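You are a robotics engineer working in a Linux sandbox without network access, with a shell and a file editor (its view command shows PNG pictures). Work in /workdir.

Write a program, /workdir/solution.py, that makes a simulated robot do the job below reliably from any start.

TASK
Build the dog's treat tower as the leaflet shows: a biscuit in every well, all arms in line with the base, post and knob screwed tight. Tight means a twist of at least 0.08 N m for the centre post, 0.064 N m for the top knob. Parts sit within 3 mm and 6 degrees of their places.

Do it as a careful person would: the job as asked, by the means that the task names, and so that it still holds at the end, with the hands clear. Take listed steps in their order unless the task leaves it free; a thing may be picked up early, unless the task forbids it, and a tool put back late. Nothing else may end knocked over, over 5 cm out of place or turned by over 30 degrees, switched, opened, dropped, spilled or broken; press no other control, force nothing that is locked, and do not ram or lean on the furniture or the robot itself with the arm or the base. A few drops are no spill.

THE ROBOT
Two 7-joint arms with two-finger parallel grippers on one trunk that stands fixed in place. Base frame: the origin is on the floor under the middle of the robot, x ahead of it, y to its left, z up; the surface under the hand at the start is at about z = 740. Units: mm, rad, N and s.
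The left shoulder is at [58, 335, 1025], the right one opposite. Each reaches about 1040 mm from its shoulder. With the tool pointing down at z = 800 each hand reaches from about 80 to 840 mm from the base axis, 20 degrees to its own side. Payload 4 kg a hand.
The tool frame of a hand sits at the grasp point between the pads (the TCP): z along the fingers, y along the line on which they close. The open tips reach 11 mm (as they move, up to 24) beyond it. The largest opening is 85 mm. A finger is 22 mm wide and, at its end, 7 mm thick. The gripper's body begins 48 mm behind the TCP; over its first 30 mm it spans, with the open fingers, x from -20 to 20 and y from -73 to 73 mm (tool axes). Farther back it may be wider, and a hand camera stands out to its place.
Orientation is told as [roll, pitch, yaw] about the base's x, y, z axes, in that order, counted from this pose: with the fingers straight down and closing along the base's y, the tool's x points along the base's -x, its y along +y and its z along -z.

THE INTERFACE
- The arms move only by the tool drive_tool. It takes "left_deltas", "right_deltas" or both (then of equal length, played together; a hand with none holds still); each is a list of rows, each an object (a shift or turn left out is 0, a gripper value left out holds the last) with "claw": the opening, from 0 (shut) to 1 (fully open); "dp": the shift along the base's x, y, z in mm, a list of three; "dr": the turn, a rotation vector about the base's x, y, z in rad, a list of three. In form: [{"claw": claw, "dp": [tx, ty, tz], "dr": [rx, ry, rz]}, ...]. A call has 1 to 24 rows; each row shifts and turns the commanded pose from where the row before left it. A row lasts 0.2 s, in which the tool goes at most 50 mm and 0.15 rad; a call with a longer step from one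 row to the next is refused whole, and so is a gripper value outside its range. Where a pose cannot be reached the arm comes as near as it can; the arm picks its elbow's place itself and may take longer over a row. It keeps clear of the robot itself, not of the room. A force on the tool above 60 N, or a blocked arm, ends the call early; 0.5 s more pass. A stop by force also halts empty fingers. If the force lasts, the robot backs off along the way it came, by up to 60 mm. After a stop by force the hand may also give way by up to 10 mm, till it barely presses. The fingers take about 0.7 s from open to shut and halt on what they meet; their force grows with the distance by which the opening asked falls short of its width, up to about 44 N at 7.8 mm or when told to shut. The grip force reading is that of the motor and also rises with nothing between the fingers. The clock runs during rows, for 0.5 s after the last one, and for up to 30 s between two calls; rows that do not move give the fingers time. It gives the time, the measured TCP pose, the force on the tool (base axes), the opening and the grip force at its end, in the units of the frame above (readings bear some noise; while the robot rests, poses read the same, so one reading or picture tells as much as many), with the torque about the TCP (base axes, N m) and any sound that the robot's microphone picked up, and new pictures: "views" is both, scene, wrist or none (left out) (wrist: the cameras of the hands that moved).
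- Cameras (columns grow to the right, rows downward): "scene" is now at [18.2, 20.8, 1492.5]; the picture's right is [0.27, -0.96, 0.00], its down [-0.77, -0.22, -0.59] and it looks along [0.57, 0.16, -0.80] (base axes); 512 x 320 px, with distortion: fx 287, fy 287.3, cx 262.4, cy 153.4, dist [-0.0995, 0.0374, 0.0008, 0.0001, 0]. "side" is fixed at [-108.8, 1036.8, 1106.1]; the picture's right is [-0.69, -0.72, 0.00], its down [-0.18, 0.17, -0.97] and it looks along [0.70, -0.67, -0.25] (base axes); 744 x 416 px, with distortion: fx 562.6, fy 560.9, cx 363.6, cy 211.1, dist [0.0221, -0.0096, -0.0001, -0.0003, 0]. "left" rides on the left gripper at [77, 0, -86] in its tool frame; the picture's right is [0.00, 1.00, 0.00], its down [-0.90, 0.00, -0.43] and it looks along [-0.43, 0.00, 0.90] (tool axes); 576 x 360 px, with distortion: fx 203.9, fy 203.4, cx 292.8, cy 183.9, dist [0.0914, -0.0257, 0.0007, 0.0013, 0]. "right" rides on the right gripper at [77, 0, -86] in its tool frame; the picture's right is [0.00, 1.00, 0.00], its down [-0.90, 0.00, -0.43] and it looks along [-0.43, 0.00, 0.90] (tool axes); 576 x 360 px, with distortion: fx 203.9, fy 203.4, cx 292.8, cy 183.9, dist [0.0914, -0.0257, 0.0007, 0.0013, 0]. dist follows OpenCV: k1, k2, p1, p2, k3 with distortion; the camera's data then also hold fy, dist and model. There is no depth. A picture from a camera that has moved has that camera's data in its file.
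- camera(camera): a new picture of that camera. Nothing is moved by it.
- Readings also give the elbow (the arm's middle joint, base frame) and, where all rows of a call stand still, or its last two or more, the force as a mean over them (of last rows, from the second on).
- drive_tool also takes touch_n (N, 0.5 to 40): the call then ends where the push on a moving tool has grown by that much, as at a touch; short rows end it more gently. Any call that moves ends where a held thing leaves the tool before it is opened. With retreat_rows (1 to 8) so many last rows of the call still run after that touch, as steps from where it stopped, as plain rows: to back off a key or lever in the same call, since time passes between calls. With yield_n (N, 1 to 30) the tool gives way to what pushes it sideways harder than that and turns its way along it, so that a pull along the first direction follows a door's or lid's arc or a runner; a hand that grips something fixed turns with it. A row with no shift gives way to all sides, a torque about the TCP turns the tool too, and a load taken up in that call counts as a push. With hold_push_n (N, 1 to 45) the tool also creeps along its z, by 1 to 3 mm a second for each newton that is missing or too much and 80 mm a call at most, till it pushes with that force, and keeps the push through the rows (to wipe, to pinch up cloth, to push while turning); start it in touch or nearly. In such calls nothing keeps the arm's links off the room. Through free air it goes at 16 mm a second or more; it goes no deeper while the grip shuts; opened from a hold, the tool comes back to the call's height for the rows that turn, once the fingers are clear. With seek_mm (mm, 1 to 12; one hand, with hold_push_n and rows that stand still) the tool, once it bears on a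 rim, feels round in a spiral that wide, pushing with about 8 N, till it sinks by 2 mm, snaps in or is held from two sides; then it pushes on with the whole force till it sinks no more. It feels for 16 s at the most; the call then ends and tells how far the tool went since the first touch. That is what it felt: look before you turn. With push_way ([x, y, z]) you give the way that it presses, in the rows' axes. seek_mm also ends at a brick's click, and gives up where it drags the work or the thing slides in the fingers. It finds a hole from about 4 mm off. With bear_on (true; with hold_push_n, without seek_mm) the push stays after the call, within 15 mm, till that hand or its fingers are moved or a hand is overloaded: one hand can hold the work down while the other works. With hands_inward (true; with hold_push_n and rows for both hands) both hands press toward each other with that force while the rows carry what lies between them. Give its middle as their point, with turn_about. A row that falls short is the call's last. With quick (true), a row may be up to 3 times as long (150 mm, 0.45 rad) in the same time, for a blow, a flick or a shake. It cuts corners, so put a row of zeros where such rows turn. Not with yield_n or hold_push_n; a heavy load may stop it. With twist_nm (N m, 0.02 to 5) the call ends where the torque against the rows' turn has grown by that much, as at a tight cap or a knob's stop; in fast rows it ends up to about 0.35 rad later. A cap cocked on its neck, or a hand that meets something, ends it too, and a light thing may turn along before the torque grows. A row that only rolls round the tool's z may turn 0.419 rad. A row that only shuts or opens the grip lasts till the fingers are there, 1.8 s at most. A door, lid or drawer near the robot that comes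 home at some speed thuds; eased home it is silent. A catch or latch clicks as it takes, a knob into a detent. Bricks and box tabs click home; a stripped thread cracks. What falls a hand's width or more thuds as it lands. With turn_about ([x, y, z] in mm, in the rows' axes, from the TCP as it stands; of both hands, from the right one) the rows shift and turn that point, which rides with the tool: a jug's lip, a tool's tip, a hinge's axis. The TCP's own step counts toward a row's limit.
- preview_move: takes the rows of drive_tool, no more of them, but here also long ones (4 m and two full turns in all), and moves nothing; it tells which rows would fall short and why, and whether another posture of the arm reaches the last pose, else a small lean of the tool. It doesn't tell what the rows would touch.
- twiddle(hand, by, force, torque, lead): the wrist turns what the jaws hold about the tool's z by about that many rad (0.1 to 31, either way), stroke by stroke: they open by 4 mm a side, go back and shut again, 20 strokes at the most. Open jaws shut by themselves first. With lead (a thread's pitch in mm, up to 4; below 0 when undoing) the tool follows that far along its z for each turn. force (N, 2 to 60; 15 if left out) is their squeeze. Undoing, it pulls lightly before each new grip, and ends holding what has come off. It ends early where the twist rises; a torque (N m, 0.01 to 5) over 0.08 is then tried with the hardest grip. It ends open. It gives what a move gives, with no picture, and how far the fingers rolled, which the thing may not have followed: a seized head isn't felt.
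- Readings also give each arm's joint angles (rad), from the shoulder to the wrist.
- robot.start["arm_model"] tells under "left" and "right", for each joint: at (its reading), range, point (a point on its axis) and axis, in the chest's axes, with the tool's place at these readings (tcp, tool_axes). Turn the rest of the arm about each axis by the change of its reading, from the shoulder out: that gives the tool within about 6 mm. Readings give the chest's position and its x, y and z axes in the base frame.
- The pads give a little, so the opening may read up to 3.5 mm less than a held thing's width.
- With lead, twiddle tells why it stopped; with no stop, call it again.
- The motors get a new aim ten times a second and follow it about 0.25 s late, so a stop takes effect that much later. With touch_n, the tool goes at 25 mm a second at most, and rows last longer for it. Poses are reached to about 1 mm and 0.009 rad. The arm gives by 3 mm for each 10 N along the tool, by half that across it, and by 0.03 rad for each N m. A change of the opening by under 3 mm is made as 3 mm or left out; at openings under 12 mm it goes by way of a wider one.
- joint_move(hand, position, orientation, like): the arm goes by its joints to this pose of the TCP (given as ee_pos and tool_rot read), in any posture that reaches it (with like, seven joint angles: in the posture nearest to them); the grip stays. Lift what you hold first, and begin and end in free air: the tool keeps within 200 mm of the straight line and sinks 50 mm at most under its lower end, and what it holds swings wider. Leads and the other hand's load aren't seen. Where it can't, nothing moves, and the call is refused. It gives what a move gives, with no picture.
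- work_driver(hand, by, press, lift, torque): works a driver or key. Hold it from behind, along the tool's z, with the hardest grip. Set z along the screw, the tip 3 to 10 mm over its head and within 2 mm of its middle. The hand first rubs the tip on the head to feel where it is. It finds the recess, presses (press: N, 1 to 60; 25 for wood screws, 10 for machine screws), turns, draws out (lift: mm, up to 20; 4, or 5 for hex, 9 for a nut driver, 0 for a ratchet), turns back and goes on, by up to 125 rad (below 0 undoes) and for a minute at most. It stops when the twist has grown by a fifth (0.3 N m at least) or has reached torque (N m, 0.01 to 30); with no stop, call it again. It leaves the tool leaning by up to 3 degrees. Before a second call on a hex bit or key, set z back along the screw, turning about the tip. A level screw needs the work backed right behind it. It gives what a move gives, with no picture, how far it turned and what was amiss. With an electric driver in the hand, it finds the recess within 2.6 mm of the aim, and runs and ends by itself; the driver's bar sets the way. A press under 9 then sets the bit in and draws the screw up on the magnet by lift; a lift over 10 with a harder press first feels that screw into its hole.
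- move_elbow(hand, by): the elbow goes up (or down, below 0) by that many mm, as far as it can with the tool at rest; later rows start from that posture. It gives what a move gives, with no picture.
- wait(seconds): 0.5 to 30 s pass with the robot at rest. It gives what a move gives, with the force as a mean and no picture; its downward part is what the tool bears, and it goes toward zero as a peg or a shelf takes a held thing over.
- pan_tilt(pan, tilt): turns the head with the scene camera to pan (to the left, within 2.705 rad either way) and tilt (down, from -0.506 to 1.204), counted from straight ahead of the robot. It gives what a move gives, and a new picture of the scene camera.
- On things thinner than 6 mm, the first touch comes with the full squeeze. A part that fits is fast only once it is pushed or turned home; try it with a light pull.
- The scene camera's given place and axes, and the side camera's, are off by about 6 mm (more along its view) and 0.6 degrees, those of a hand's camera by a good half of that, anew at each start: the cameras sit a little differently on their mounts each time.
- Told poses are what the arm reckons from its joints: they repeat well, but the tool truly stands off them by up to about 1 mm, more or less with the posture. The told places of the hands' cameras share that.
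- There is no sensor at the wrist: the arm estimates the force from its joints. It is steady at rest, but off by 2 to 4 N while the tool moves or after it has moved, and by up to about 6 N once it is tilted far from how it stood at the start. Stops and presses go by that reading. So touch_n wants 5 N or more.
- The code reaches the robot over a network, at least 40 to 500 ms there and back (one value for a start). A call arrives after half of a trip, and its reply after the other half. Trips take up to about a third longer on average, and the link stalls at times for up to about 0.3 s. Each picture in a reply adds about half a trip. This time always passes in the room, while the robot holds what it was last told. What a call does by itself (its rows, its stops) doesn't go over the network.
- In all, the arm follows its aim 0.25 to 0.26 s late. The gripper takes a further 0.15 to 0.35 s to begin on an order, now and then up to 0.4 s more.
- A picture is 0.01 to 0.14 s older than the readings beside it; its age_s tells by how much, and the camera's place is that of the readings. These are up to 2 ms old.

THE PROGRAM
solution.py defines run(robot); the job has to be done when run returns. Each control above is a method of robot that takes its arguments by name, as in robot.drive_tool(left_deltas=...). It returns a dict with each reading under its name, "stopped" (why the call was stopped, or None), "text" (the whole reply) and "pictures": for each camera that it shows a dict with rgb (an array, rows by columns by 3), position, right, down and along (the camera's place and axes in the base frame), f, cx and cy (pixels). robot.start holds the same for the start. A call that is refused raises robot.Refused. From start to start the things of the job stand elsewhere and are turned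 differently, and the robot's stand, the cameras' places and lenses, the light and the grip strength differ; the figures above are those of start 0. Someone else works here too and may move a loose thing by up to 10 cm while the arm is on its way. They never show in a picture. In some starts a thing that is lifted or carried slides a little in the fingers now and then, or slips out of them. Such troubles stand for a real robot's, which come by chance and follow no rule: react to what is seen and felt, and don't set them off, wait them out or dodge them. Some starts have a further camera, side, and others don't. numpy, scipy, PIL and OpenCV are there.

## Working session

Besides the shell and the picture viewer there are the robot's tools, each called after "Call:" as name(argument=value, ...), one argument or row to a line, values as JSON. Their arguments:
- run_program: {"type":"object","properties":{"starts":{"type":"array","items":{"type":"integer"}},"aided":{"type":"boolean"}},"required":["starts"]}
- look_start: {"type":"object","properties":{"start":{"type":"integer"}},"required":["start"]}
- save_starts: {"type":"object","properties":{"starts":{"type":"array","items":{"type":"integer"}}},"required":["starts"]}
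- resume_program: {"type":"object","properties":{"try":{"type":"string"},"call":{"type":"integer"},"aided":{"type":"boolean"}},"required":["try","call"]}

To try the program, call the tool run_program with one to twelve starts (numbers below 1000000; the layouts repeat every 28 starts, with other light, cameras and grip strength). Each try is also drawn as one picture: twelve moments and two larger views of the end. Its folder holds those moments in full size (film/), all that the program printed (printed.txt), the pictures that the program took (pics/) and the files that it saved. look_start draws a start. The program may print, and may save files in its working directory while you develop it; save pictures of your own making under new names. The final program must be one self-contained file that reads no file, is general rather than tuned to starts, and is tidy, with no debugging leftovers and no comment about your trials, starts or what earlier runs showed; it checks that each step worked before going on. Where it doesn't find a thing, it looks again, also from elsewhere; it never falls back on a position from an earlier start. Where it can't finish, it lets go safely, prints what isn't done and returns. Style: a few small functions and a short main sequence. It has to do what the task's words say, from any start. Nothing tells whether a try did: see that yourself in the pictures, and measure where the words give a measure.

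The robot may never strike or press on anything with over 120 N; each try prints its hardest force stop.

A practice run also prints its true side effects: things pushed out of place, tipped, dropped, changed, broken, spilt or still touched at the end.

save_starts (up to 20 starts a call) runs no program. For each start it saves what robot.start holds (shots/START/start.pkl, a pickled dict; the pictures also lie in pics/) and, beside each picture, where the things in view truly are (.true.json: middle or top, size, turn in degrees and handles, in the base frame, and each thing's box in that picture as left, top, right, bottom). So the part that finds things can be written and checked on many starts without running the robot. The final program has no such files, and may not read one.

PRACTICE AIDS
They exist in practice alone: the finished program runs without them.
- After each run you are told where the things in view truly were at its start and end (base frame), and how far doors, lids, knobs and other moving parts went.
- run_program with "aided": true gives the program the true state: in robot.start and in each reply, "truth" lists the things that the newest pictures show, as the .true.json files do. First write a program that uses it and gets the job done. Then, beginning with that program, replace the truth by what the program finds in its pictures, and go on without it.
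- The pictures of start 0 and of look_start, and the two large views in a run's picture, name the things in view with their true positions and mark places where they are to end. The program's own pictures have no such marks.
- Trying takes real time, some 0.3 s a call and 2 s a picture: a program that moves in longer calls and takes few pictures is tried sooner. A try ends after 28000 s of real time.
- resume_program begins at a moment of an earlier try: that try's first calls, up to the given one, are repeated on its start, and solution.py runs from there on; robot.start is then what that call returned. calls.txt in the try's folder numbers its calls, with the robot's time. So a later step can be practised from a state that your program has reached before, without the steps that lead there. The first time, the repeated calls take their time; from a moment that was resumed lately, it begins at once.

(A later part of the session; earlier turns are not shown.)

```bash
cd /workdir && ls && wc -l src/* solution.py && cat build.py && cat src/a_parts.py src/b_vision.py
```

```text
build.py
dev
mont.py
pics
runs
shots
solution.py
src
start0
v
   146 src/a_parts.py
   215 src/b_vision.py
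   140 src/c_arm.py
   225 src/d_pick.py
   250 src/e_build.py
    99 src/f_main.py
    44 src/z_dbg.py
  1119 solution.py
  2238 total
import sys,glob
final=len(sys.argv)>1 and sys.argv[1]=='final'
src=''.join(open(f).read() for f in sorted(glob.glob('src/*.py')) if not(final and 'z_dbg' in f))
if final: src=''.join(l for l in src.splitlines(True) if '# DBG' not in l)
open('solution.py','w').write(src.rstrip()+'\n'); compile(src,'s','exec'); print(len(src.splitlines()),'lines')
"""Builds the dog's treat tower with two arms and their hand cameras. Units: mm, rad, N."""
from collections import namedtuple
from copy import copy

import cv2
import numpy as np
from scipy.spatial import cKDTree
from scipy.spatial.transform import Rotation

TABLE = 740.0
UP = np.array([0.0, 0.0, 1.0])
THIRD = 2 * np.pi / 3
MOUNT = np.array([76.9, 0.0, -85.8])                # hand camera in the tool frame
MOUNT_AXES = np.array([[0, 1, 0], [-0.9025, 0, -0.4307], [-0.4307, 0, 0.9025]]).T


class Failed(Exception):
    """A step that could not be done."""


# ---------------------------------------------------------------- geometry

def unit(angle):
    return np.array([np.cos(angle), np.sin(angle), 0.0])


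def wrap(angle, period=2 * np.pi):
    return (angle + period / 2) % period - period / 2


def gap(a, b):
    """Distance on the table."""
    return np.hypot(a[0] - b[0], a[1] - b[1])


def at_height(point, z):
    return np.array([point[0], point[1], z], float)


def frame(axes, origin):
    pose = np.eye(4)
    pose[:3, :3], pose[:3, 3] = axes, origin
    return pose


def nudge(values):
    """The pose of a shift and a rotation vector."""
    return frame(Rotation.from_rotvec(values[3:6]).as_matrix(), values[:3])


def level_pose(origin, yaw=0.0):
    return nudge([*origin, 0, 0, yaw])


def tool_pose(origin, yaw, tilt, roll=0.0):
    """A positive tilt raises the camera's side of the hand."""
    return frame(Rotation.from_euler("xyz", [roll, tilt, yaw]).as_matrix() * [-1, 1, -1], origin)


def place_of(pose):
    return pose[:3, 3]


def yaw_of(pose):
    return np.arctan2(pose[1, 0], pose[0, 0])


def slope(pose, yaw):
    """How steeply a part rises along yaw."""
    return -pose[:3, 2] @ unit(yaw)


def transform(pose, points):
    return points @ pose[:3, :3].T + pose[:3, 3]


# ---------------------------------------------------------------- shapes

def rings(*sections, centre=(0, 0, 0)):
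    """Points round a convex body that has these (radius, height) sections."""
    circle = np.array([unit(a) for a in np.linspace(0, 2 * np.pi, 40, endpoint=False)])
    return np.vstack([circle * r + UP * z + centre for r, z in sections])


def star(length, radius, height):
    """Three round-ended arms, the first along x."""
    end = (radius, 0), (radius, height)
    return [np.vstack([rings(*end), rings(*end, centre=unit(k * THIRD) * length)]) for k in range(3)]


def box(xs, ys, zs):
    return np.array([[x, y, z] for x in xs for y in ys for z in zs], float)


def finger_reach(opening):
    """How far the fingertips stand beyond the TCP."""
    return np.sqrt(57 ** 2 - (opening / 2 - 6) ** 2) - 33


def finger_shape(opening):
    """Convex pieces of the pads and their links, in the tool frame."""
    y, tip = opening / 2, finger_reach(opening)
    pad = np.vstack([box((-11, 11), (y, y + 7), (tip,)), box((-11, 11), (y, y + 12), (tip - 38,))])
    link = np.vstack([box((-17, 17), (y + 3, y + 24), (tip - 44,)), box((-20, 20), (14, y + 32), (-78,))])
    return [pad, link, pad * [1, -1, 1], link * [1, -1, 1]]


def hand_points(opening):
    """Points all over the fingers, the gripper's body and the camera, in the tool frame."""
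    pieces = finger_shape(opening) + [box((-45, 45), (-45, 45), (-78, -160)), box((45, 102), (-25, 25), (-68, -120))]
    return np.unique([a + t * (b - a) for piece in pieces for a in piece for b in piece for t in (0.25, 0.5, 1)], axis=0)


def shaft(bottom):
    """The white length of the post from this height above its lower end."""
    return [rings((8, bottom), (8, 89), (7, 90))]


# A part's origin is the middle of its underside; its shape is a list of convex pieces.
Part = namedtuple("Part", "name colour shape height width arm")
BASE = Part("base", "wood", star(72, 36, 30), 30, 72, 72)
BLUE = Part("blue tier", "blue", star(66, 27, 20), 20, 54, 66)
YELLOW = BLUE._replace(name="yellow tier", colour="yellow")
RED = BLUE._replace(name="red tier", colour="red")
COVER = Part("green cover", "green", star(66, 27, 12), 12, 54, 66)
BISCUIT = Part("biscuit", "biscuit", [rings((11.7, 0), (12.7, 1), (12.7, 12), (11.7, 13))], 13, 26, 0)
RING = Part("spacer ring", "white", [rings((18, 0), (18, 10))], 10, 36, 0)
KNOB = Part("top knob", "orange", [rings((18.5, 0), (20.2, 2.5), (20.2, 17), (17.5, 22), (12, 24))], 24, 42, 0)
POST = Part("centre post", "white", shaft(8), 102, 16, 0)
SHOULDER = POST._replace(colour="grey", shape=[rings((8, -4), (8, -1), (7, 0))])
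HOLDER = Part("post holder", "biscuit", [rings((42, 0), (42, 28))], 28, 84, 0)

# Ranges of hue (degrees), saturation and brightness (the table's is 1).
COLOURS = {
    "table": ((-60, 300), (0, 0.36), (0.3, 1.7)),
    "white": ((-60, 300), (0, 0.22), (1.7, 99)),
    "grey": ((-60, 300), (0, 0.28), (0.7, 99)),
    "wood": ((4, 40), (0.17, 0.75), (0.3, 2.6)),
    "biscuit": ((18, 39), (0.38, 0.85), (0.7, 99)),
    "orange": ((8, 36), (0.6, 1), (1.0, 99)),
    "yellow": ((41, 66), (0.42, 1), (0.7, 99)),
    "green": ((85, 160), (0.22, 1), (0.4, 99)),
    "blue": ((205, 245), (0.48, 1), (0.4, 99)),
    "red": ((-25, 9), (0.48, 1), (0.4, 99)),
}


# ---------------------------------------------------------------- seeing

class View:
    """A hand camera's picture, with the camera's pose and the pixels that nothing hides."""

    def __init__(self, picture, opening, mount_error, table_colour=None):
        self.lens = picture
        told = frame(np.array([picture[k] for k in ("right", "down", "along")]).T, picture["position"])
        self.camera = told @ mount_error
        self.tool = told @ np.linalg.inv(frame(MOUNT_AXES, MOUNT))
        self.rgb = np.asarray(picture["rgb"], np.float32)
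        self.free = np.ones(self.rgb.shape[:2], np.float32)
        self.hide(finger_shape(opening), self.tool)
        self.table_colour = self.commonest_colour() if table_colour is None else table_colour
        balanced = cv2.GaussianBlur(self.rgb, (0, 0), 0.7) / self.table_colour * [0.93, 0.97, 1.1]
        self.hsv = cv2.cvtColor(balanced.astype(np.float32), cv2.COLOR_RGB2HSV)
        self.hsv[..., 0] = (self.hsv[..., 0] + 60) % 360 - 60

    def commonest_colour(self):
        """The colour of the bare table, by which the picture's white balance is set."""
        pixels = self.project(table_grid((690, 30), 220, 6.0, TABLE))
        colours = sample(cv2.blur(self.rgb, (3, 3)), pixels)[sample(self.free, pixels) > 0.9] + 1
        tones = np.log(colours) - 0.8 * np.log(colours).mean(axis=1, keepdims=True)
        alike = cKDTree(tones).query_ball_point(tones, 0.07)
        return np.median(colours[max(alike, key=len)], axis=0)

    def mask(self, colour):
        low, high = np.array(COLOURS[colour]).T
        return np.all((self.hsv >= low) & (self.hsv <= high), axis=2).astype(np.float32)

    def rays(self, points):
        local = transform(np.linalg.inv(self.camera), points)
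        return local[..., :2] / np.maximum(local[..., 2:], 5.0)

    def project(self, points):
        x, y = np.moveaxis(self.rays(points), -1, 0)
        k1, k2, p1, p2, _ = self.lens["dist"]
        r = np.minimum(x * x + y * y, 3.0)
        gain = 1 + k1 * r + k2 * r * r
        u = x * gain + 2 * p1 * x * y + p2 * (r + 2 * x * x)
        v = y * gain + 2 * p2 * x * y + p1 * (r + 2 * y * y)
        return np.stack([self.lens["cx"] + self.lens["f"] * u, self.lens["cy"] + self.lens["fy"] * v], -1)

    def contour(self, piece):
        """Points on the outline of a convex piece, and the outline's direction there."""
        rays = self.rays(piece).astype(np.float32)
        order = cv2.convexHull(rays, returnPoints=False).ravel()
        order = np.append(order, order[0])
        run = np.append(0, np.cumsum(np.linalg.norm(np.diff(rays[order], axis=0), axis=1))) * self.lens["f"]
        marks = np.linspace(0, run[-1], int(np.clip(run[-1] / 2.5, 24, 400)), endpoint=False)
        points, ahead = (np.array([np.interp(m, run, c) for c in piece[order].T]).T for m in (marks, marks + 0.1))
        return points, ahead

    def silhouette(self, shape, pose):
        image = np.zeros(self.free.shape, np.uint8)
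        for piece in shape:
            pixels = np.clip(self.project(self.contour(transform(pose, piece))[0]), -9999, 9999)
            cv2.fillPoly(image, [np.round(pixels * 16).astype(np.int32)], 1, shift=4)
        return image

    def hide(self, shape, pose):
        """Leaves out the pixels that this body covers."""
        self.free = self.free * (1 - cv2.dilate(self.silhouette(shape, pose), np.ones((7, 7), np.uint8)))

    def without(self, shape, pose):
        """A copy that leaves them out."""
        view = copy(self)
        view.hide(shape, pose)
        return view

    def plan(self, image, grid):
        """The image as it lies on a grid of points."""
        return sample(image * self.free, self.project(grid))


def sample(image, pixels):
    return cv2.remap(image, pixels.astype(np.float32), None, cv2.INTER_LINEAR)


def table_grid(centre, half, step, z):
    ticks = np.arange(-half, half + step / 2, step)
    xs, ys = np.meshgrid(centre[0] + ticks, centre[1] + ticks, indexing="ij")
    return np.stack([xs, ys, np.full_like(xs, z)], -1)


def rim_distance(part, offsets, yaw):
    """How far these points, counted from the part's middle, lie outside its footprint."""
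    distances = []
    for k in range(3):
        way = unit(yaw + k * THIRD)[:2]
        along = np.clip(offsets[..., :2] @ way, 0, part.arm)
        distances.append(np.linalg.norm(offsets[..., :2] - along[..., None] * way, axis=-1))
    return np.min(distances, axis=0) - part.width / 2


def search(view, part, centre, half, z):
    """Scores and rough poses of the part at height z, the best first, by matching its footprint."""
    step = 4.0 if part.arm else 2.0
    grid = table_grid(centre, half, step, z + part.height / 2)
    seen = view.plan(view.mask(part.colour), grid)
    offsets = table_grid((0, 0), 4 * np.ceil((part.arm + part.width / 2 + 16) / 4), step, 0)
    yaws, scores = np.arange(0, THIRD if part.arm else 0.01, 0.1), []
    for yaw in yaws:
        rim = rim_distance(part, offsets, yaw)
        bore = rim < -12 if part is RING else np.zeros(rim.shape, bool)
        inside, outside = (rim < -1) & ~bore, (rim > 5) & (rim < 13)
        kernel = inside / inside.sum() - outside / outside.sum() - 0.3 * bore / max(bore.sum(), 1)
        scores.append(cv2.filter2D(seen, -1, kernel.astype(np.float32), borderType=cv2.BORDER_CONSTANT))
    best, matches = np.max(scores, axis=0), []
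    while best.max() > 0.4 and len(matches) < 14:
        i, j = np.unravel_index(best.argmax(), best.shape)
        yaw = yaws[np.argmax([score[i, j] for score in scores])]
        matches.append((best[i, j], level_pose(at_height(grid[i, j], z), yaw)))
        best[np.linalg.norm(grid - grid[i, j], axis=-1) < 0.8 * part.width + part.arm] = 0
    return matches


def edges(view, part, pose, mask, span):
    """The part's visible outline: its points, their normals in the picture, where the
    picture has the edge of the part's colour along each, and how clear that edge is."""
    contours = [view.contour(transform(pose, piece)) for piece in part.shape]
    points, ahead = (np.vstack(c) for c in zip(*contours))
    pixels = view.project(points)
    normals = (view.project(ahead) - pixels)[:, ::-1] * [1, -1]
    normals /= np.linalg.norm(normals, axis=1, keepdims=True) + 1e-9
    clear = view.free * (1 - view.silhouette(part.shape, pose))
    keep = sample(clear, (pixels + 2.5 * normals)[:, None])[:, 0] > 0.9
    if not keep.any():
        return points[keep], normals[keep], pixels[keep], np.zeros(0)
    points, pixels, normals = points[keep], pixels[keep], normals[keep]
    steps = np.arange(-span - 4, span + 4.1, 0.5)
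    lines = pixels[:, None] + steps[:, None] * normals[:, None]
    member = cv2.blur(sample(mask, lines), (5, 1))
    colours = cv2.GaussianBlur(sample(view.rgb, lines), (7, 1), 1.2)
    contrast = np.linalg.norm(colours[:, 9:-7] - colours[:, 7:-9], axis=2)
    change = np.clip(member[:, 3:-13] - member[:, 13:-3], 0, 1) * (sample(view.free, lines)[:, 8:-8] > 0.9)
    peak = np.clip((contrast * change ** 2).argmax(axis=1), 1, contrast.shape[1] - 2)
    rows = np.arange(len(peak))
    a, b, c = (contrast[rows, peak + k] for k in (-1, 0, 1))
    shift = steps[8 + peak] + np.clip(0.25 * (c - a) / np.maximum(2 * b - a - c, 1e-3), -0.75, 0.75)
    return points, normals, pixels + shift[:, None] * normals, change[rows, peak] * np.minimum(b / 8, 1)


def fit(views, parts, start, spread, mount_spread=(0,) * 6):
    """Fits the outlines of parts that share one pose to the pictures. The spreads tell how far
    that pose (in its own axes) and the camera may be off."""
    scale = np.array([*spread, *mount_spread, 0.4])
    values, loose = np.zeros(13), np.flatnonzero(scale)
    pairs = [(view, part, view.mask(part.colour)) for view in views for part in parts]
    cameras = [view.camera for view in views]

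    def pose_for(trial):
        for view, camera in zip(views, cameras):
            view.camera = camera @ nudge(trial[6:12])
        return start @ nudge(trial)

    def misses(trial):
        move = pose_for(trial) @ np.linalg.inv(pose)
        return np.concatenate([((found - view.project(transform(move, points))) * normals).sum(axis=1) - trial[12]
                               for (view, _, _), (points, normals, found, _) in zip(pairs, outlines)])

    for span in (12, 12, 8, 5, 3, 2, 2):
        pose = pose_for(values)
        outlines = [edges(view, part, pose, mask, span) for view, part, mask in pairs]
        clarity = np.concatenate([outline[3] for outline in outlines])
        for _ in range(3):
            miss = misses(values)
            slopes = np.array([(miss - misses(values + 0.01 * scale * np.eye(13)[k])) / 0.01 for k in loose])
            weighted = slopes * clarity / (1 + (miss * 4 / span) ** 2)
            step = np.linalg.solve(weighted @ slopes.T + np.eye(len(loose)),
                                   weighted @ miss - values[loose] / scale[loose])
            values[loose] += step * scale[loose]
    good = np.sum((np.abs(misses(values)) < 1.3) & (clarity > 0.3))
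    pose_for(np.zeros(13))
    fit.last = values, miss, clarity  # DBG
    return Fit(start @ nudge(values), good / max(len(clarity), 20), good, nudge(values[6:12]))


# The pose found, the share and the number of outline points that agree, and the camera's correction.
Fit = namedtuple("Fit", "pose share points mount")
FLAT = (8, 8, 0, 0, 0, 0.1)


def fit_loose(views, part, pose, propped=True):
    """Fits a loose part as it lies flat or, if that fits badly, propped on other things."""
    turn = 0.1 * bool(part.arm)
    start = level_pose(at_height(place_of(pose), TABLE), yaw_of(pose)) if part.arm else pose
    flat = fit(views[-1:], [POST._replace(shape=shaft(24)) if part is POST else part], start, (8, 8, 0, 0, 0, turn))
    if flat.share > 0.7 or part is POST or not propped:
        return flat
    ray = place_of(views[0].camera) - place_of(pose)
    starts = [frame(pose[:3, :3], place_of(pose) + ray * rise / ray[2]) for rise in (0, 14, 28)]
    best = max((fit(views, [part], start, (8, 8, 10, turn, turn, turn)) for start in starts), key=lambda each: each.share)
    dbg('propped', part.name, round(flat.share, 2), round(best.share, 2), place_of(best.pose).round(1), best.pose[:3, 2].round(2), off_truth(part, best.pose))  # DBG
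    return best if best.share > max(flat.share + 0.15, 0.55) and -6 < place_of(best.pose)[2] - TABLE < 125 else flat


def spot(view, part, centre, half, floor):
    """Poses of such parts that lie loose at about this height, the clearest first."""
    rated = []
    for score, pose in search(view, HOLDER if part is POST else part, centre, half, floor):
        found = fit_loose([view], part, pose, propped=bool(part.arm) and part is not BASE)
        spot.log.append((score, found.share, found.pose))  # DBG
        if score + found.share > (1.52 if part is BISCUIT else 1.15) and 350 < place_of(found.pose)[0] < 990:
            rated.append((score + found.share, found.pose))
    return [pose for _, pose in sorted(rated, key=lambda pair: -pair[0])]
spot.log = []  # DBG


def clutter(view, centre, half):
    """Points on the tops, taken as 30 mm high, of all round the centre that is not bare table."""
    grid = table_grid(centre, half, 4.0, TABLE + 10)
    return grid[view.plan(1 - view.mask("table"), grid) > 0.5] + UP * 20
```

```bash
cd /workdir && cat src/c_arm.py src/d_pick.py
```

```text
# ---------------------------------------------------------------- moving

TRAVEL = 920.0          # TCP height at which a hand and its load clear all parts
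WRIST = 309.4           # from the TCP back to the wrist
FOLD, STRETCH = 265.0, 720.0        # from the shoulder to the wrist, at least and at most
ROLL = 2.6              # how far the last joint may turn either way


class Arm:
    def __init__(self, robot, name, readings):
        self.robot, self.name, self.readings = robot, name, readings
        self.side = 1 if name == "left" else -1
        self.shoulder = np.array(readings["chest position"]) + [58, 335 * self.side, 0]
        self.offset = np.zeros(3)       # from the TCP that the readings tell to the one that the camera tells
        self.mount_error = np.eye(4)
        self.table_colour = None
        self.load = None                # the part in the fingers
        self.hold = None                # its pose in the tool frame
        self.origin = None              # the place, yaw and tilt at which it was taken
        self.blocked = []               # places and yaws at which the fingers met something

    def reading(self, key):
        return np.array(self.readings[f"{self.name}_{key}"], float)

    @property
    def place(self):
        return self.reading("ee_pos") + self.offset

    @property
    def tilt(self):
        return self.reading("tool_rot")[1]

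    @property
    def yaw(self):
        """The tool's yaw, counted through whole turns by the last joint."""
        rough = self.outward(self.place) - self.side * self.reading("joint angles")[6]
        return rough + wrap(self.reading("tool_rot")[2] - rough)

    @property
    def pose(self):
        return tool_pose(self.place, self.yaw, self.tilt, self.reading("tool_rot")[0])

    def outward(self, point):
        """The yaw that has the camera on the far side and the last joint in its middle."""
        return np.arctan2(point[1] - self.shoulder[1], point[0] - self.shoulder[0]) + self.side * np.pi

    def nearest_yaw(self, point, yaw, period=2 * np.pi):
        return self.outward(point) + wrap(yaw - self.outward(point), period)

    def span(self, place, yaw, tilt):
        return np.linalg.norm(transform(tool_pose(place, yaw, tilt), -WRIST * UP) - self.shoulder)

    def reaches(self, place, yaw, tilt):
        return FOLD < self.span(place, yaw, tilt) < STRETCH and abs(yaw - self.outward(place)) < ROLL + 0.1

    def within_reach(self, place, yaw, tilt):
        """The place, shifted toward the shoulder or away from it as far as needed."""
        places = (place + unit(self.outward(place)) * shift for shift in sorted(range(-200, 400, 5), key=abs))
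        return next((each for each in places if self.reaches(each, yaw, tilt)), place)

    def least_tilt(self, place, yaw):
        return next((tilt for tilt in np.arange(0, 0.6, 0.05) if self.reaches(place, yaw, tilt)), 0.6)

    def drive(self, rows, **options):
        """Plays the rows; tells whether something stopped them."""
        rows = maybe_drop(self, rows, options)  # DBG
        for first in range(0, len(rows), 24):
            self.readings.update(self.robot.drive_tool(**{f"{self.name}_deltas": rows[first:first + 24]}, **options))
            if self.readings["stopped"]:
                dbg('stop', self.readings["stopped"][:90], self.place.round(1), self.reading('wrist_force'), self.reading('grip_width')) if 'touch_n' not in options else 0  # DBG
                break
        if self.load and ("left the tool" in str(self.readings["stopped"])
                          or self.reading("grip_width") < self.load.width - (2.2 if self.load is BISCUIT else 7)):
            name, self.load = self.load.name, None
            dbg('LOST', self.place.round(), self.readings["stopped"], self.readings["text"][-300:] if 'thud' in self.readings["text"] else '')  # DBG
            raise Failed(f"the {name} has left the fingers")
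        return bool(self.readings["stopped"])

    def rows_to(self, place, yaw, tilt, step):
        shift, turn = place - self.place, np.array([yaw - self.yaw, tilt - self.tilt])
        count = int(np.ceil(max(1, np.linalg.norm(shift) / step, np.linalg.norm(turn) / 0.135)))
        poses = [self.pose] + [tool_pose(place, *([yaw, tilt] - turn * k / count)) for k in range(count - 1, -1, -1)]
        return [{"dp": (shift / count).tolist(), "dr": Rotation.from_matrix(b[:3, :3] @ a[:3, :3].T).as_rotvec().tolist()}
                for a, b in zip(poses, poses[1:])]

    def go(self, place, yaw=None, tilt=None, within=4.0, step=45):
        """A straight move through free air, corrected until it is within so many mm."""
        yaw, tilt = self.yaw if yaw is None else yaw, self.tilt if tilt is None else tilt
        for _ in range(3):
            self.drive(self.rows_to(place, yaw, tilt, step))
            if gap(self.place, place) < within and abs(self.place[2] - place[2]) < max(within, 1.5):
                return
        if np.linalg.norm(self.place - place) > 5:
            raise Failed(f"the {self.name} hand does not get to {np.round(place)}")

    def lower(self, depth, step=5.0):
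        """Goes straight down; tells whether it touched something on the way."""
        count = int(np.ceil(depth / step))
        return self.drive([{"dp": [0, 0, -depth / count]}] * count, touch_n=8)

    def rise(self):
        if self.place[2] < TRAVEL - 5:
            self.go(self.within_reach(at_height(self.place, TRAVEL), self.yaw, self.tilt))

    def travel(self, place, yaw, tilt, within=4.0):
        """Goes up, across and down to the place."""
        self.rise()
        if place[2] < TRAVEL:
            self.go(self.within_reach(at_height(place, TRAVEL), yaw, tilt), yaw, tilt)
        self.go(place, yaw, tilt, within)

    def park(self):
        place = self.shoulder + [340, 110 * self.side, -45]
        self.travel(place, self.outward(place), 0.35)

    def grip(self, opening):
        self.drive([{"claw": opening / 85}])

    def release(self, opening):
        self.load = None
        self.grip(opening)

    def look(self):
        picture = self.robot.camera(camera=self.name)["pictures"][self.name]
        view = View(picture, self.reading("grip_width"), self.mount_error, self.table_colour)
        self.table_colour = view.table_colour
        self.offset = place_of(view.tool) - self.reading("ee_pos")
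        return view

    def look_at(self, point, height=TRAVEL + 10, turn=0.0):
        """A picture with the tool at this height, pointing at the point."""
        yaw = self.outward(point) + turn
        for tilt in np.arange(0.35, 0.9, 0.05):
            place = at_height(point + unit(yaw) * (height - point[2]) * np.tan(tilt), height)
            if self.span(place, yaw, tilt) < STRETCH:
                break
        self.travel(self.within_reach(place, yaw, tilt), yaw, tilt)
        return self.look()


# ---------------------------------------------------------------- finding and taking

SURVEY = [(620, 290, 0.0), (780, 300, 0.0), (500, 330, 0.0), (620, 0, 0.0), (640, 560, 0.0), (620, 250, 1.2),
          (620, 250, -1.2)]         # x, y toward the arm's own side, and turn of the hand


class Tower:
    """The base's pose and what has been put on it."""

    def __init__(self):
        self.pose, self.layers, self.has_post = level_pose([620, 60, TABLE]), [(BASE, 0.0)], False

    @property
    def top(self):
        part, z = self.layers[-1]
        return TABLE + z + part.height

    def point(self, z, arm=0, radius=0.0):
        return at_height(place_of(self.pose) + unit(yaw_of(self.pose) + arm * THIRD) * radius, z)

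    def parts(self):
        """The parts as they look in the base's frame."""
        layers = self.layers + [(POST._replace(shape=shaft(min(self.top - POST_HOME, 88))), POST_HOME - TABLE)] * self.has_post
        return [part._replace(shape=[piece + UP * z for piece in part.shape]) for part, z in layers]

    def obstacles(self):
        """Points on its tops."""
        points = []
        for part, z in self.layers + [(POST, POST_HOME - TABLE)] * self.has_post:
            grid = table_grid(place_of(self.pose), 112, 4.0, TABLE + z + part.height)
            points.append(grid[rim_distance(part, grid - place_of(self.pose), yaw_of(self.pose)) < 2])
        return np.vstack(points)


def loose_parts(view, part, tower, centre, half):
    """Poses of such parts on the table or, fallen, on the tower."""
    floor, axis = TABLE + 4 * (part is BISCUIT or part is POST), tower.point(0)
    if not tower.has_post:
        return spot(view, part, centre, half, floor)
    if part.arm:
        return spot(view, part, centre, half, floor) or spot(view, part, axis, 160, tower.top)
    wells = [rings((21, 0), centre=tower.point(tower.top, well, BLUE.arm)) for well in range(3)]
    fallen = [pose for pose in spot(view.without(wells, np.eye(4)), part, axis, 110, tower.top)
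              if rim_distance(BLUE, place_of(pose) - axis, yaw_of(tower.pose)) < 0]
    outline = [piece for layer in tower.parts() for piece in layer.shape]
    return fallen or spot(view.without(outline, tower.pose), part, centre, half, floor)


def find(arm, part, tower, hint=None):
    """A close picture of a loose part and the poses of all such parts in it."""
    def hints():
        if hint is not None:
            yield at_height(hint, TABLE)
        for x, y, turn in SURVEY:
            point = np.array([x, y * arm.side, TABLE])
            yield from map(place_of, loose_parts(arm.look_at(point, 1030, turn), part, tower, point, 440)[:2])

    arm.grip(85)
    for point in hints():
        view = arm.look_at(point, point[2] + (230 if part.arm or part is POST else 190))
        poses = loose_parts(view, part, tower, point, 240)
        if poses:
            return view, poses
    raise Failed(f"no {part.name} is to be seen")


def calibrate(arm, tower):
    """Finds the base, and how the camera sits on the hand, by turning and shifting the hand over it."""
    view, poses = find(arm, BASE, Tower(), place_of(tower.pose))
    centre, views = at_height(place_of(poses[0]), TRAVEL + 15), [view]
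    centre = arm.within_reach(centre, arm.outward(centre), 0)
    for turn, drop, back in ((0.8, 0, 90), (2.35, 0, 0), (0.8, 110, 0), (-2.35, 110, 0), (-0.8, 0, 0), (-0.8, 50, 90)):
        yaw = arm.outward(centre) + turn
        arm.go(centre + unit(yaw) * back - UP * drop, yaw, 0, within=1.5)
        views.append(arm.look())
    found = fit(views, [BASE], poses[0], (8, 8, 0.5, 0, 0, 0.1), (3, 3, 4, 0.006, 0.006, 0.006))
    dbg('calib', fit.last[0].round(3), round(found.share, 2), 'rms', np.sqrt(np.average(np.minimum(fit.last[1]**2,1), weights=fit.last[2])).round(2))  # DBG
    if found.share < 0.8:
        raise Failed("the pictures of the base do not agree")
    arm.mount_error = arm.mount_error @ found.mount
    tower.pose = level_pose(at_height(place_of(found.pose), TABLE), yaw_of(found.pose))


def grasp_place(part, pose, yaw, tilt):
    """Where the TCP goes to take the part; a plate is taken by its arm that points along yaw."""
    tip = finger_reach(part.width)
    way = tool_pose(np.zeros(3), yaw, tilt)[:3, 2]
    if part is POST:
        return place_of(pose) + UP * 70 - way * 5
    spare = {BASE.name: 10, BISCUIT.name: 3, KNOB.name: 5}.get(part.name, 2)
    pads = place_of(pose) + (unit(yaw) + UP * slope(pose, yaw)) * {0: 0, BLUE.arm: 41, BASE.arm: 56}[part.arm]
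    return at_height(pads - way * (tip - 8 - 5 * tilt), pads[2] + spare + tip * np.cos(tilt) + 11 * abs(np.sin(tilt)))


def open_width(part):
    return min(85, part.width + (16 if part is BISCUIT else 22))


def clearance(place, yaw, tilt, opening, obstacles):
    """The least room between the hand and obstacles, given as points on their tops."""
    hand, room = transform(tool_pose(place, yaw, tilt), hand_points(opening)), 99.0
    for top in np.unique(obstacles[:, 2]):
        low = hand[hand[:, 2] < top + 6, :2]
        if len(low):
            room = min(room, cKDTree(obstacles[obstacles[:, 2] == top, :2]).query(low)[0].min())
    return room


def obstacles_round(view, part, pose, others, tower):
    """What the hand has to miss when it takes this part: known bodies, and what is not bare table."""
    centre = place_of(pose)
    known = np.vstack([tower.obstacles()] + [rings((13, 13), centre=place_of(other)) for other in others])
    own = [rings((54, -4), (54, 102))] if part is POST else [piece * [1.12, 1.12, 1] for piece in part.shape]
    return [points[points[:, 2] > centre[2] + 1] for points in (known, clutter(view.without(own, pose), centre, 160))]


def plan_grasp(arm, part, pose, obstacles, least_tilt=0.0):
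    """The cost, yaw and tilt of the grasp that has room to spare and is as upright as may be."""
    centre, options = place_of(pose), []
    turns = yaw_of(pose) + THIRD * np.arange(3) if part.arm else arm.outward(centre) + np.arange(-1.6, 1.7, 0.2)
    for yaw in (arm.nearest_yaw(centre, turn) for turn in turns):
        for tilt in np.arange(0.35 - slope(pose, yaw) if part.arm else 0.6 if part is RING else least_tilt, 0.9, 0.05):
            place = grasp_place(part, pose, yaw, tilt)
            if arm.reaches(place, yaw, tilt) and arm.reaches(at_height(place, TRAVEL), yaw, tilt):
                room = sum(weight * min(clearance(place, yaw, tilt, open_width(part), points), 12)
                           for weight, points in zip((0.3, 0.1), obstacles))
                blocked = sum(gap(place, where) < 10 and abs(yaw - how) < 0.5 for where, how in arm.blocked)
                awkward = tilt + 0.1 * abs(yaw - arm.outward(centre)) + 3 * abs(slope(pose, yaw + np.pi / 2))
                options.append((awkward + 2 * blocked - room, yaw, tilt))
                break
    if not options:
        raise Failed(f"the {part.name} is out of reach")
    dbg('grasp', part.name, centre.round(), np.round(min(options), 2))  # DBG
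    return min(options)


def close_on(arm, view, part, pose, yaw, tilt):
    """Goes over the part that the view showed, looks whether it is still there, goes down and shuts the fingers."""
    pose = pose @ level_pose(np.zeros(3), yaw - yaw_of(pose))
    arm.grip(open_width(part))
    arm.travel(grasp_place(part, pose, yaw, tilt) + UP * (60 if part is POST else 40), yaw, tilt)
    found = fit_loose([view, arm.look()], part, pose)
    dbg('hover', part.name, round(found.share, 2), (place_of(found.pose) - place_of(pose)).round(1), off_truth(part, found.pose), round(fit.last[0][12], 2))  # DBG
    if found.share < 0.45 or gap(place_of(found.pose), place_of(pose)) > 8:
        raise Failed(f"the {part.name} is not where it was")
    yaw = arm.nearest_yaw(place_of(pose), yaw_of(found.pose))
    place = grasp_place(part, found.pose, yaw, tilt)
    arm.go(place + UP * (50 if part is POST else 28), yaw, tilt, within=0.7)
    if arm.lower(arm.place[2] - place[2]) and arm.place[2] > place[2] + 2:
        arm.blocked.append((place, yaw))
        raise Failed(f"the fingers met something above the {part.name}")
    arm.grip(part.width - 3.5 if part is BISCUIT else 0)
    dbg('grip', arm.reading('grip_width'), arm.reading('grip_force'), (arm.place - place).round(1))  # DBG
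    if not -(2.2 if part is BISCUIT else 5) < arm.reading("grip_width") - part.width < 3:
        raise Failed(f"the fingers have not got the {part.name}")
    square = tool_pose(np.zeros(3), 0, arm.tilt + slope(found.pose, yaw))[:3, :3].T
    arm.hold = frame(square, place_of(np.linalg.inv(arm.pose) @ found.pose) * [1, 0, 1])
    arm.load, arm.origin = part, (arm.place, yaw, tilt)


def put_back(arm):
    """Sets the load down where it was taken."""
    place, yaw, tilt = arm.origin
    arm.travel(place + UP * 40, yaw, tilt, within=0.7)
    arm.lower(40)
    arm.release(open_width(arm.load))


def take(arm, part, tower, hints, least_tilt=0.0):
    """Finds such a part and lifts it. Of several, the one nearest to the tower is taken first."""
    view, poses = find(arm, part, tower, hints.get(part.name))
    if part is not BISCUIT:
        poses = poses[:1]
    plans = []
    for pose in sorted(poses, key=lambda pose: gap(place_of(pose), place_of(tower.pose)))[:3]:
        obstacles = obstacles_round(view, part, pose, [other for other in poses if other is not pose], tower)
        cost, yaw, tilt = plan_grasp(arm, part, pose, obstacles, least_tilt)
        plans.append((cost + 0.1 * len(plans), yaw, tilt, pose))
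    _, yaw, tilt, pose = min(plans, key=lambda plan: plan[0])
    hints[part.name] = np.mean([place_of(pose) for pose in poses], axis=0)
    close_on(arm, view, part, pose, yaw, tilt)
    arm.go(arm.place + UP * 35, step=15)
    arm.rise()


def plan_slide(arms, pose, blocked):
    """A free straight way for the base to a roomy place that both hands reach upright: its shift and turn."""
    centre, tree = place_of(pose), cKDTree(blocked[:, :2])
    spine = np.array([unit(k * THIRD) * r for k in range(3) for r in np.linspace(0, BASE.arm, 5)])

    def cost(shift, turn):
        poses = [level_pose(centre + shift * t, yaw_of(pose) + turn * t) for t in np.linspace(0.1, 1, 10)]
        room = tree.query([transform(each, spine)[:, :2] for each in poses])[0].min(axis=1) - BASE.width / 2
        if shift.any() and (room.min() < 10 or centre[0] + shift[0] < 490):
            return np.inf
        far = max(gap(centre + shift, arm.shoulder) for arm in arms)
        return max(far - 645, 0) + 2 * max(far - 695, 0) + 0.1 * np.linalg.norm(shift) + 15 * abs(turn) - 1.5 * min(room[-1], 40)

    moves = [(np.array([x, y, 0.0]), turn) for x in range(-280, 1, 20) for y in range(-160, 161, 20)
             for turn in ((-0.5, -0.25, 0, 0.25, 0.5) if x or y else (0,))]
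    return min(moves, key=lambda move: cost(*move))


def set_up_base(arms, tower):
    """Finds the base and, if it stands too far off, slides it nearer."""
    arm = arms[0]
    calibrate(arm, tower)
    centre = place_of(tower.pose)
    if max(gap(centre, each.shoulder) for each in arms) < 665:
        return
    view = arm.look_at(centre - [110, 0, 0], 1040)
    grid = table_grid(centre, 400, 5.0, TABLE + 10)
    blocked = grid[view.plan(view.mask("table"), grid) < 0.75]
    blocked = blocked[rim_distance(BASE, blocked - centre, yaw_of(tower.pose)) > 16]
    move = plan_slide(arms, tower.pose, blocked)
    dbg('slide', centre.round(), move)  # DBG
    if move[0].any():
        _, yaw, tilt = plan_grasp(arm, BASE, tower.pose, [blocked + UP * 20])
        close_on(arm, view, BASE, tower.pose, yaw, tilt)
        goal = level_pose(place_of(arm.pose @ arm.hold) + move[0], arm.yaw + move[1])
        arm.go(place_for(arm, place_of(goal), arm.yaw + move[1], tilt), arm.yaw + move[1], tilt, step=10)
        tower.pose = level_pose(at_height(place_of(arm.pose @ arm.hold), TABLE), yaw_of(arm.pose @ arm.hold))
        arm.release(85)
```

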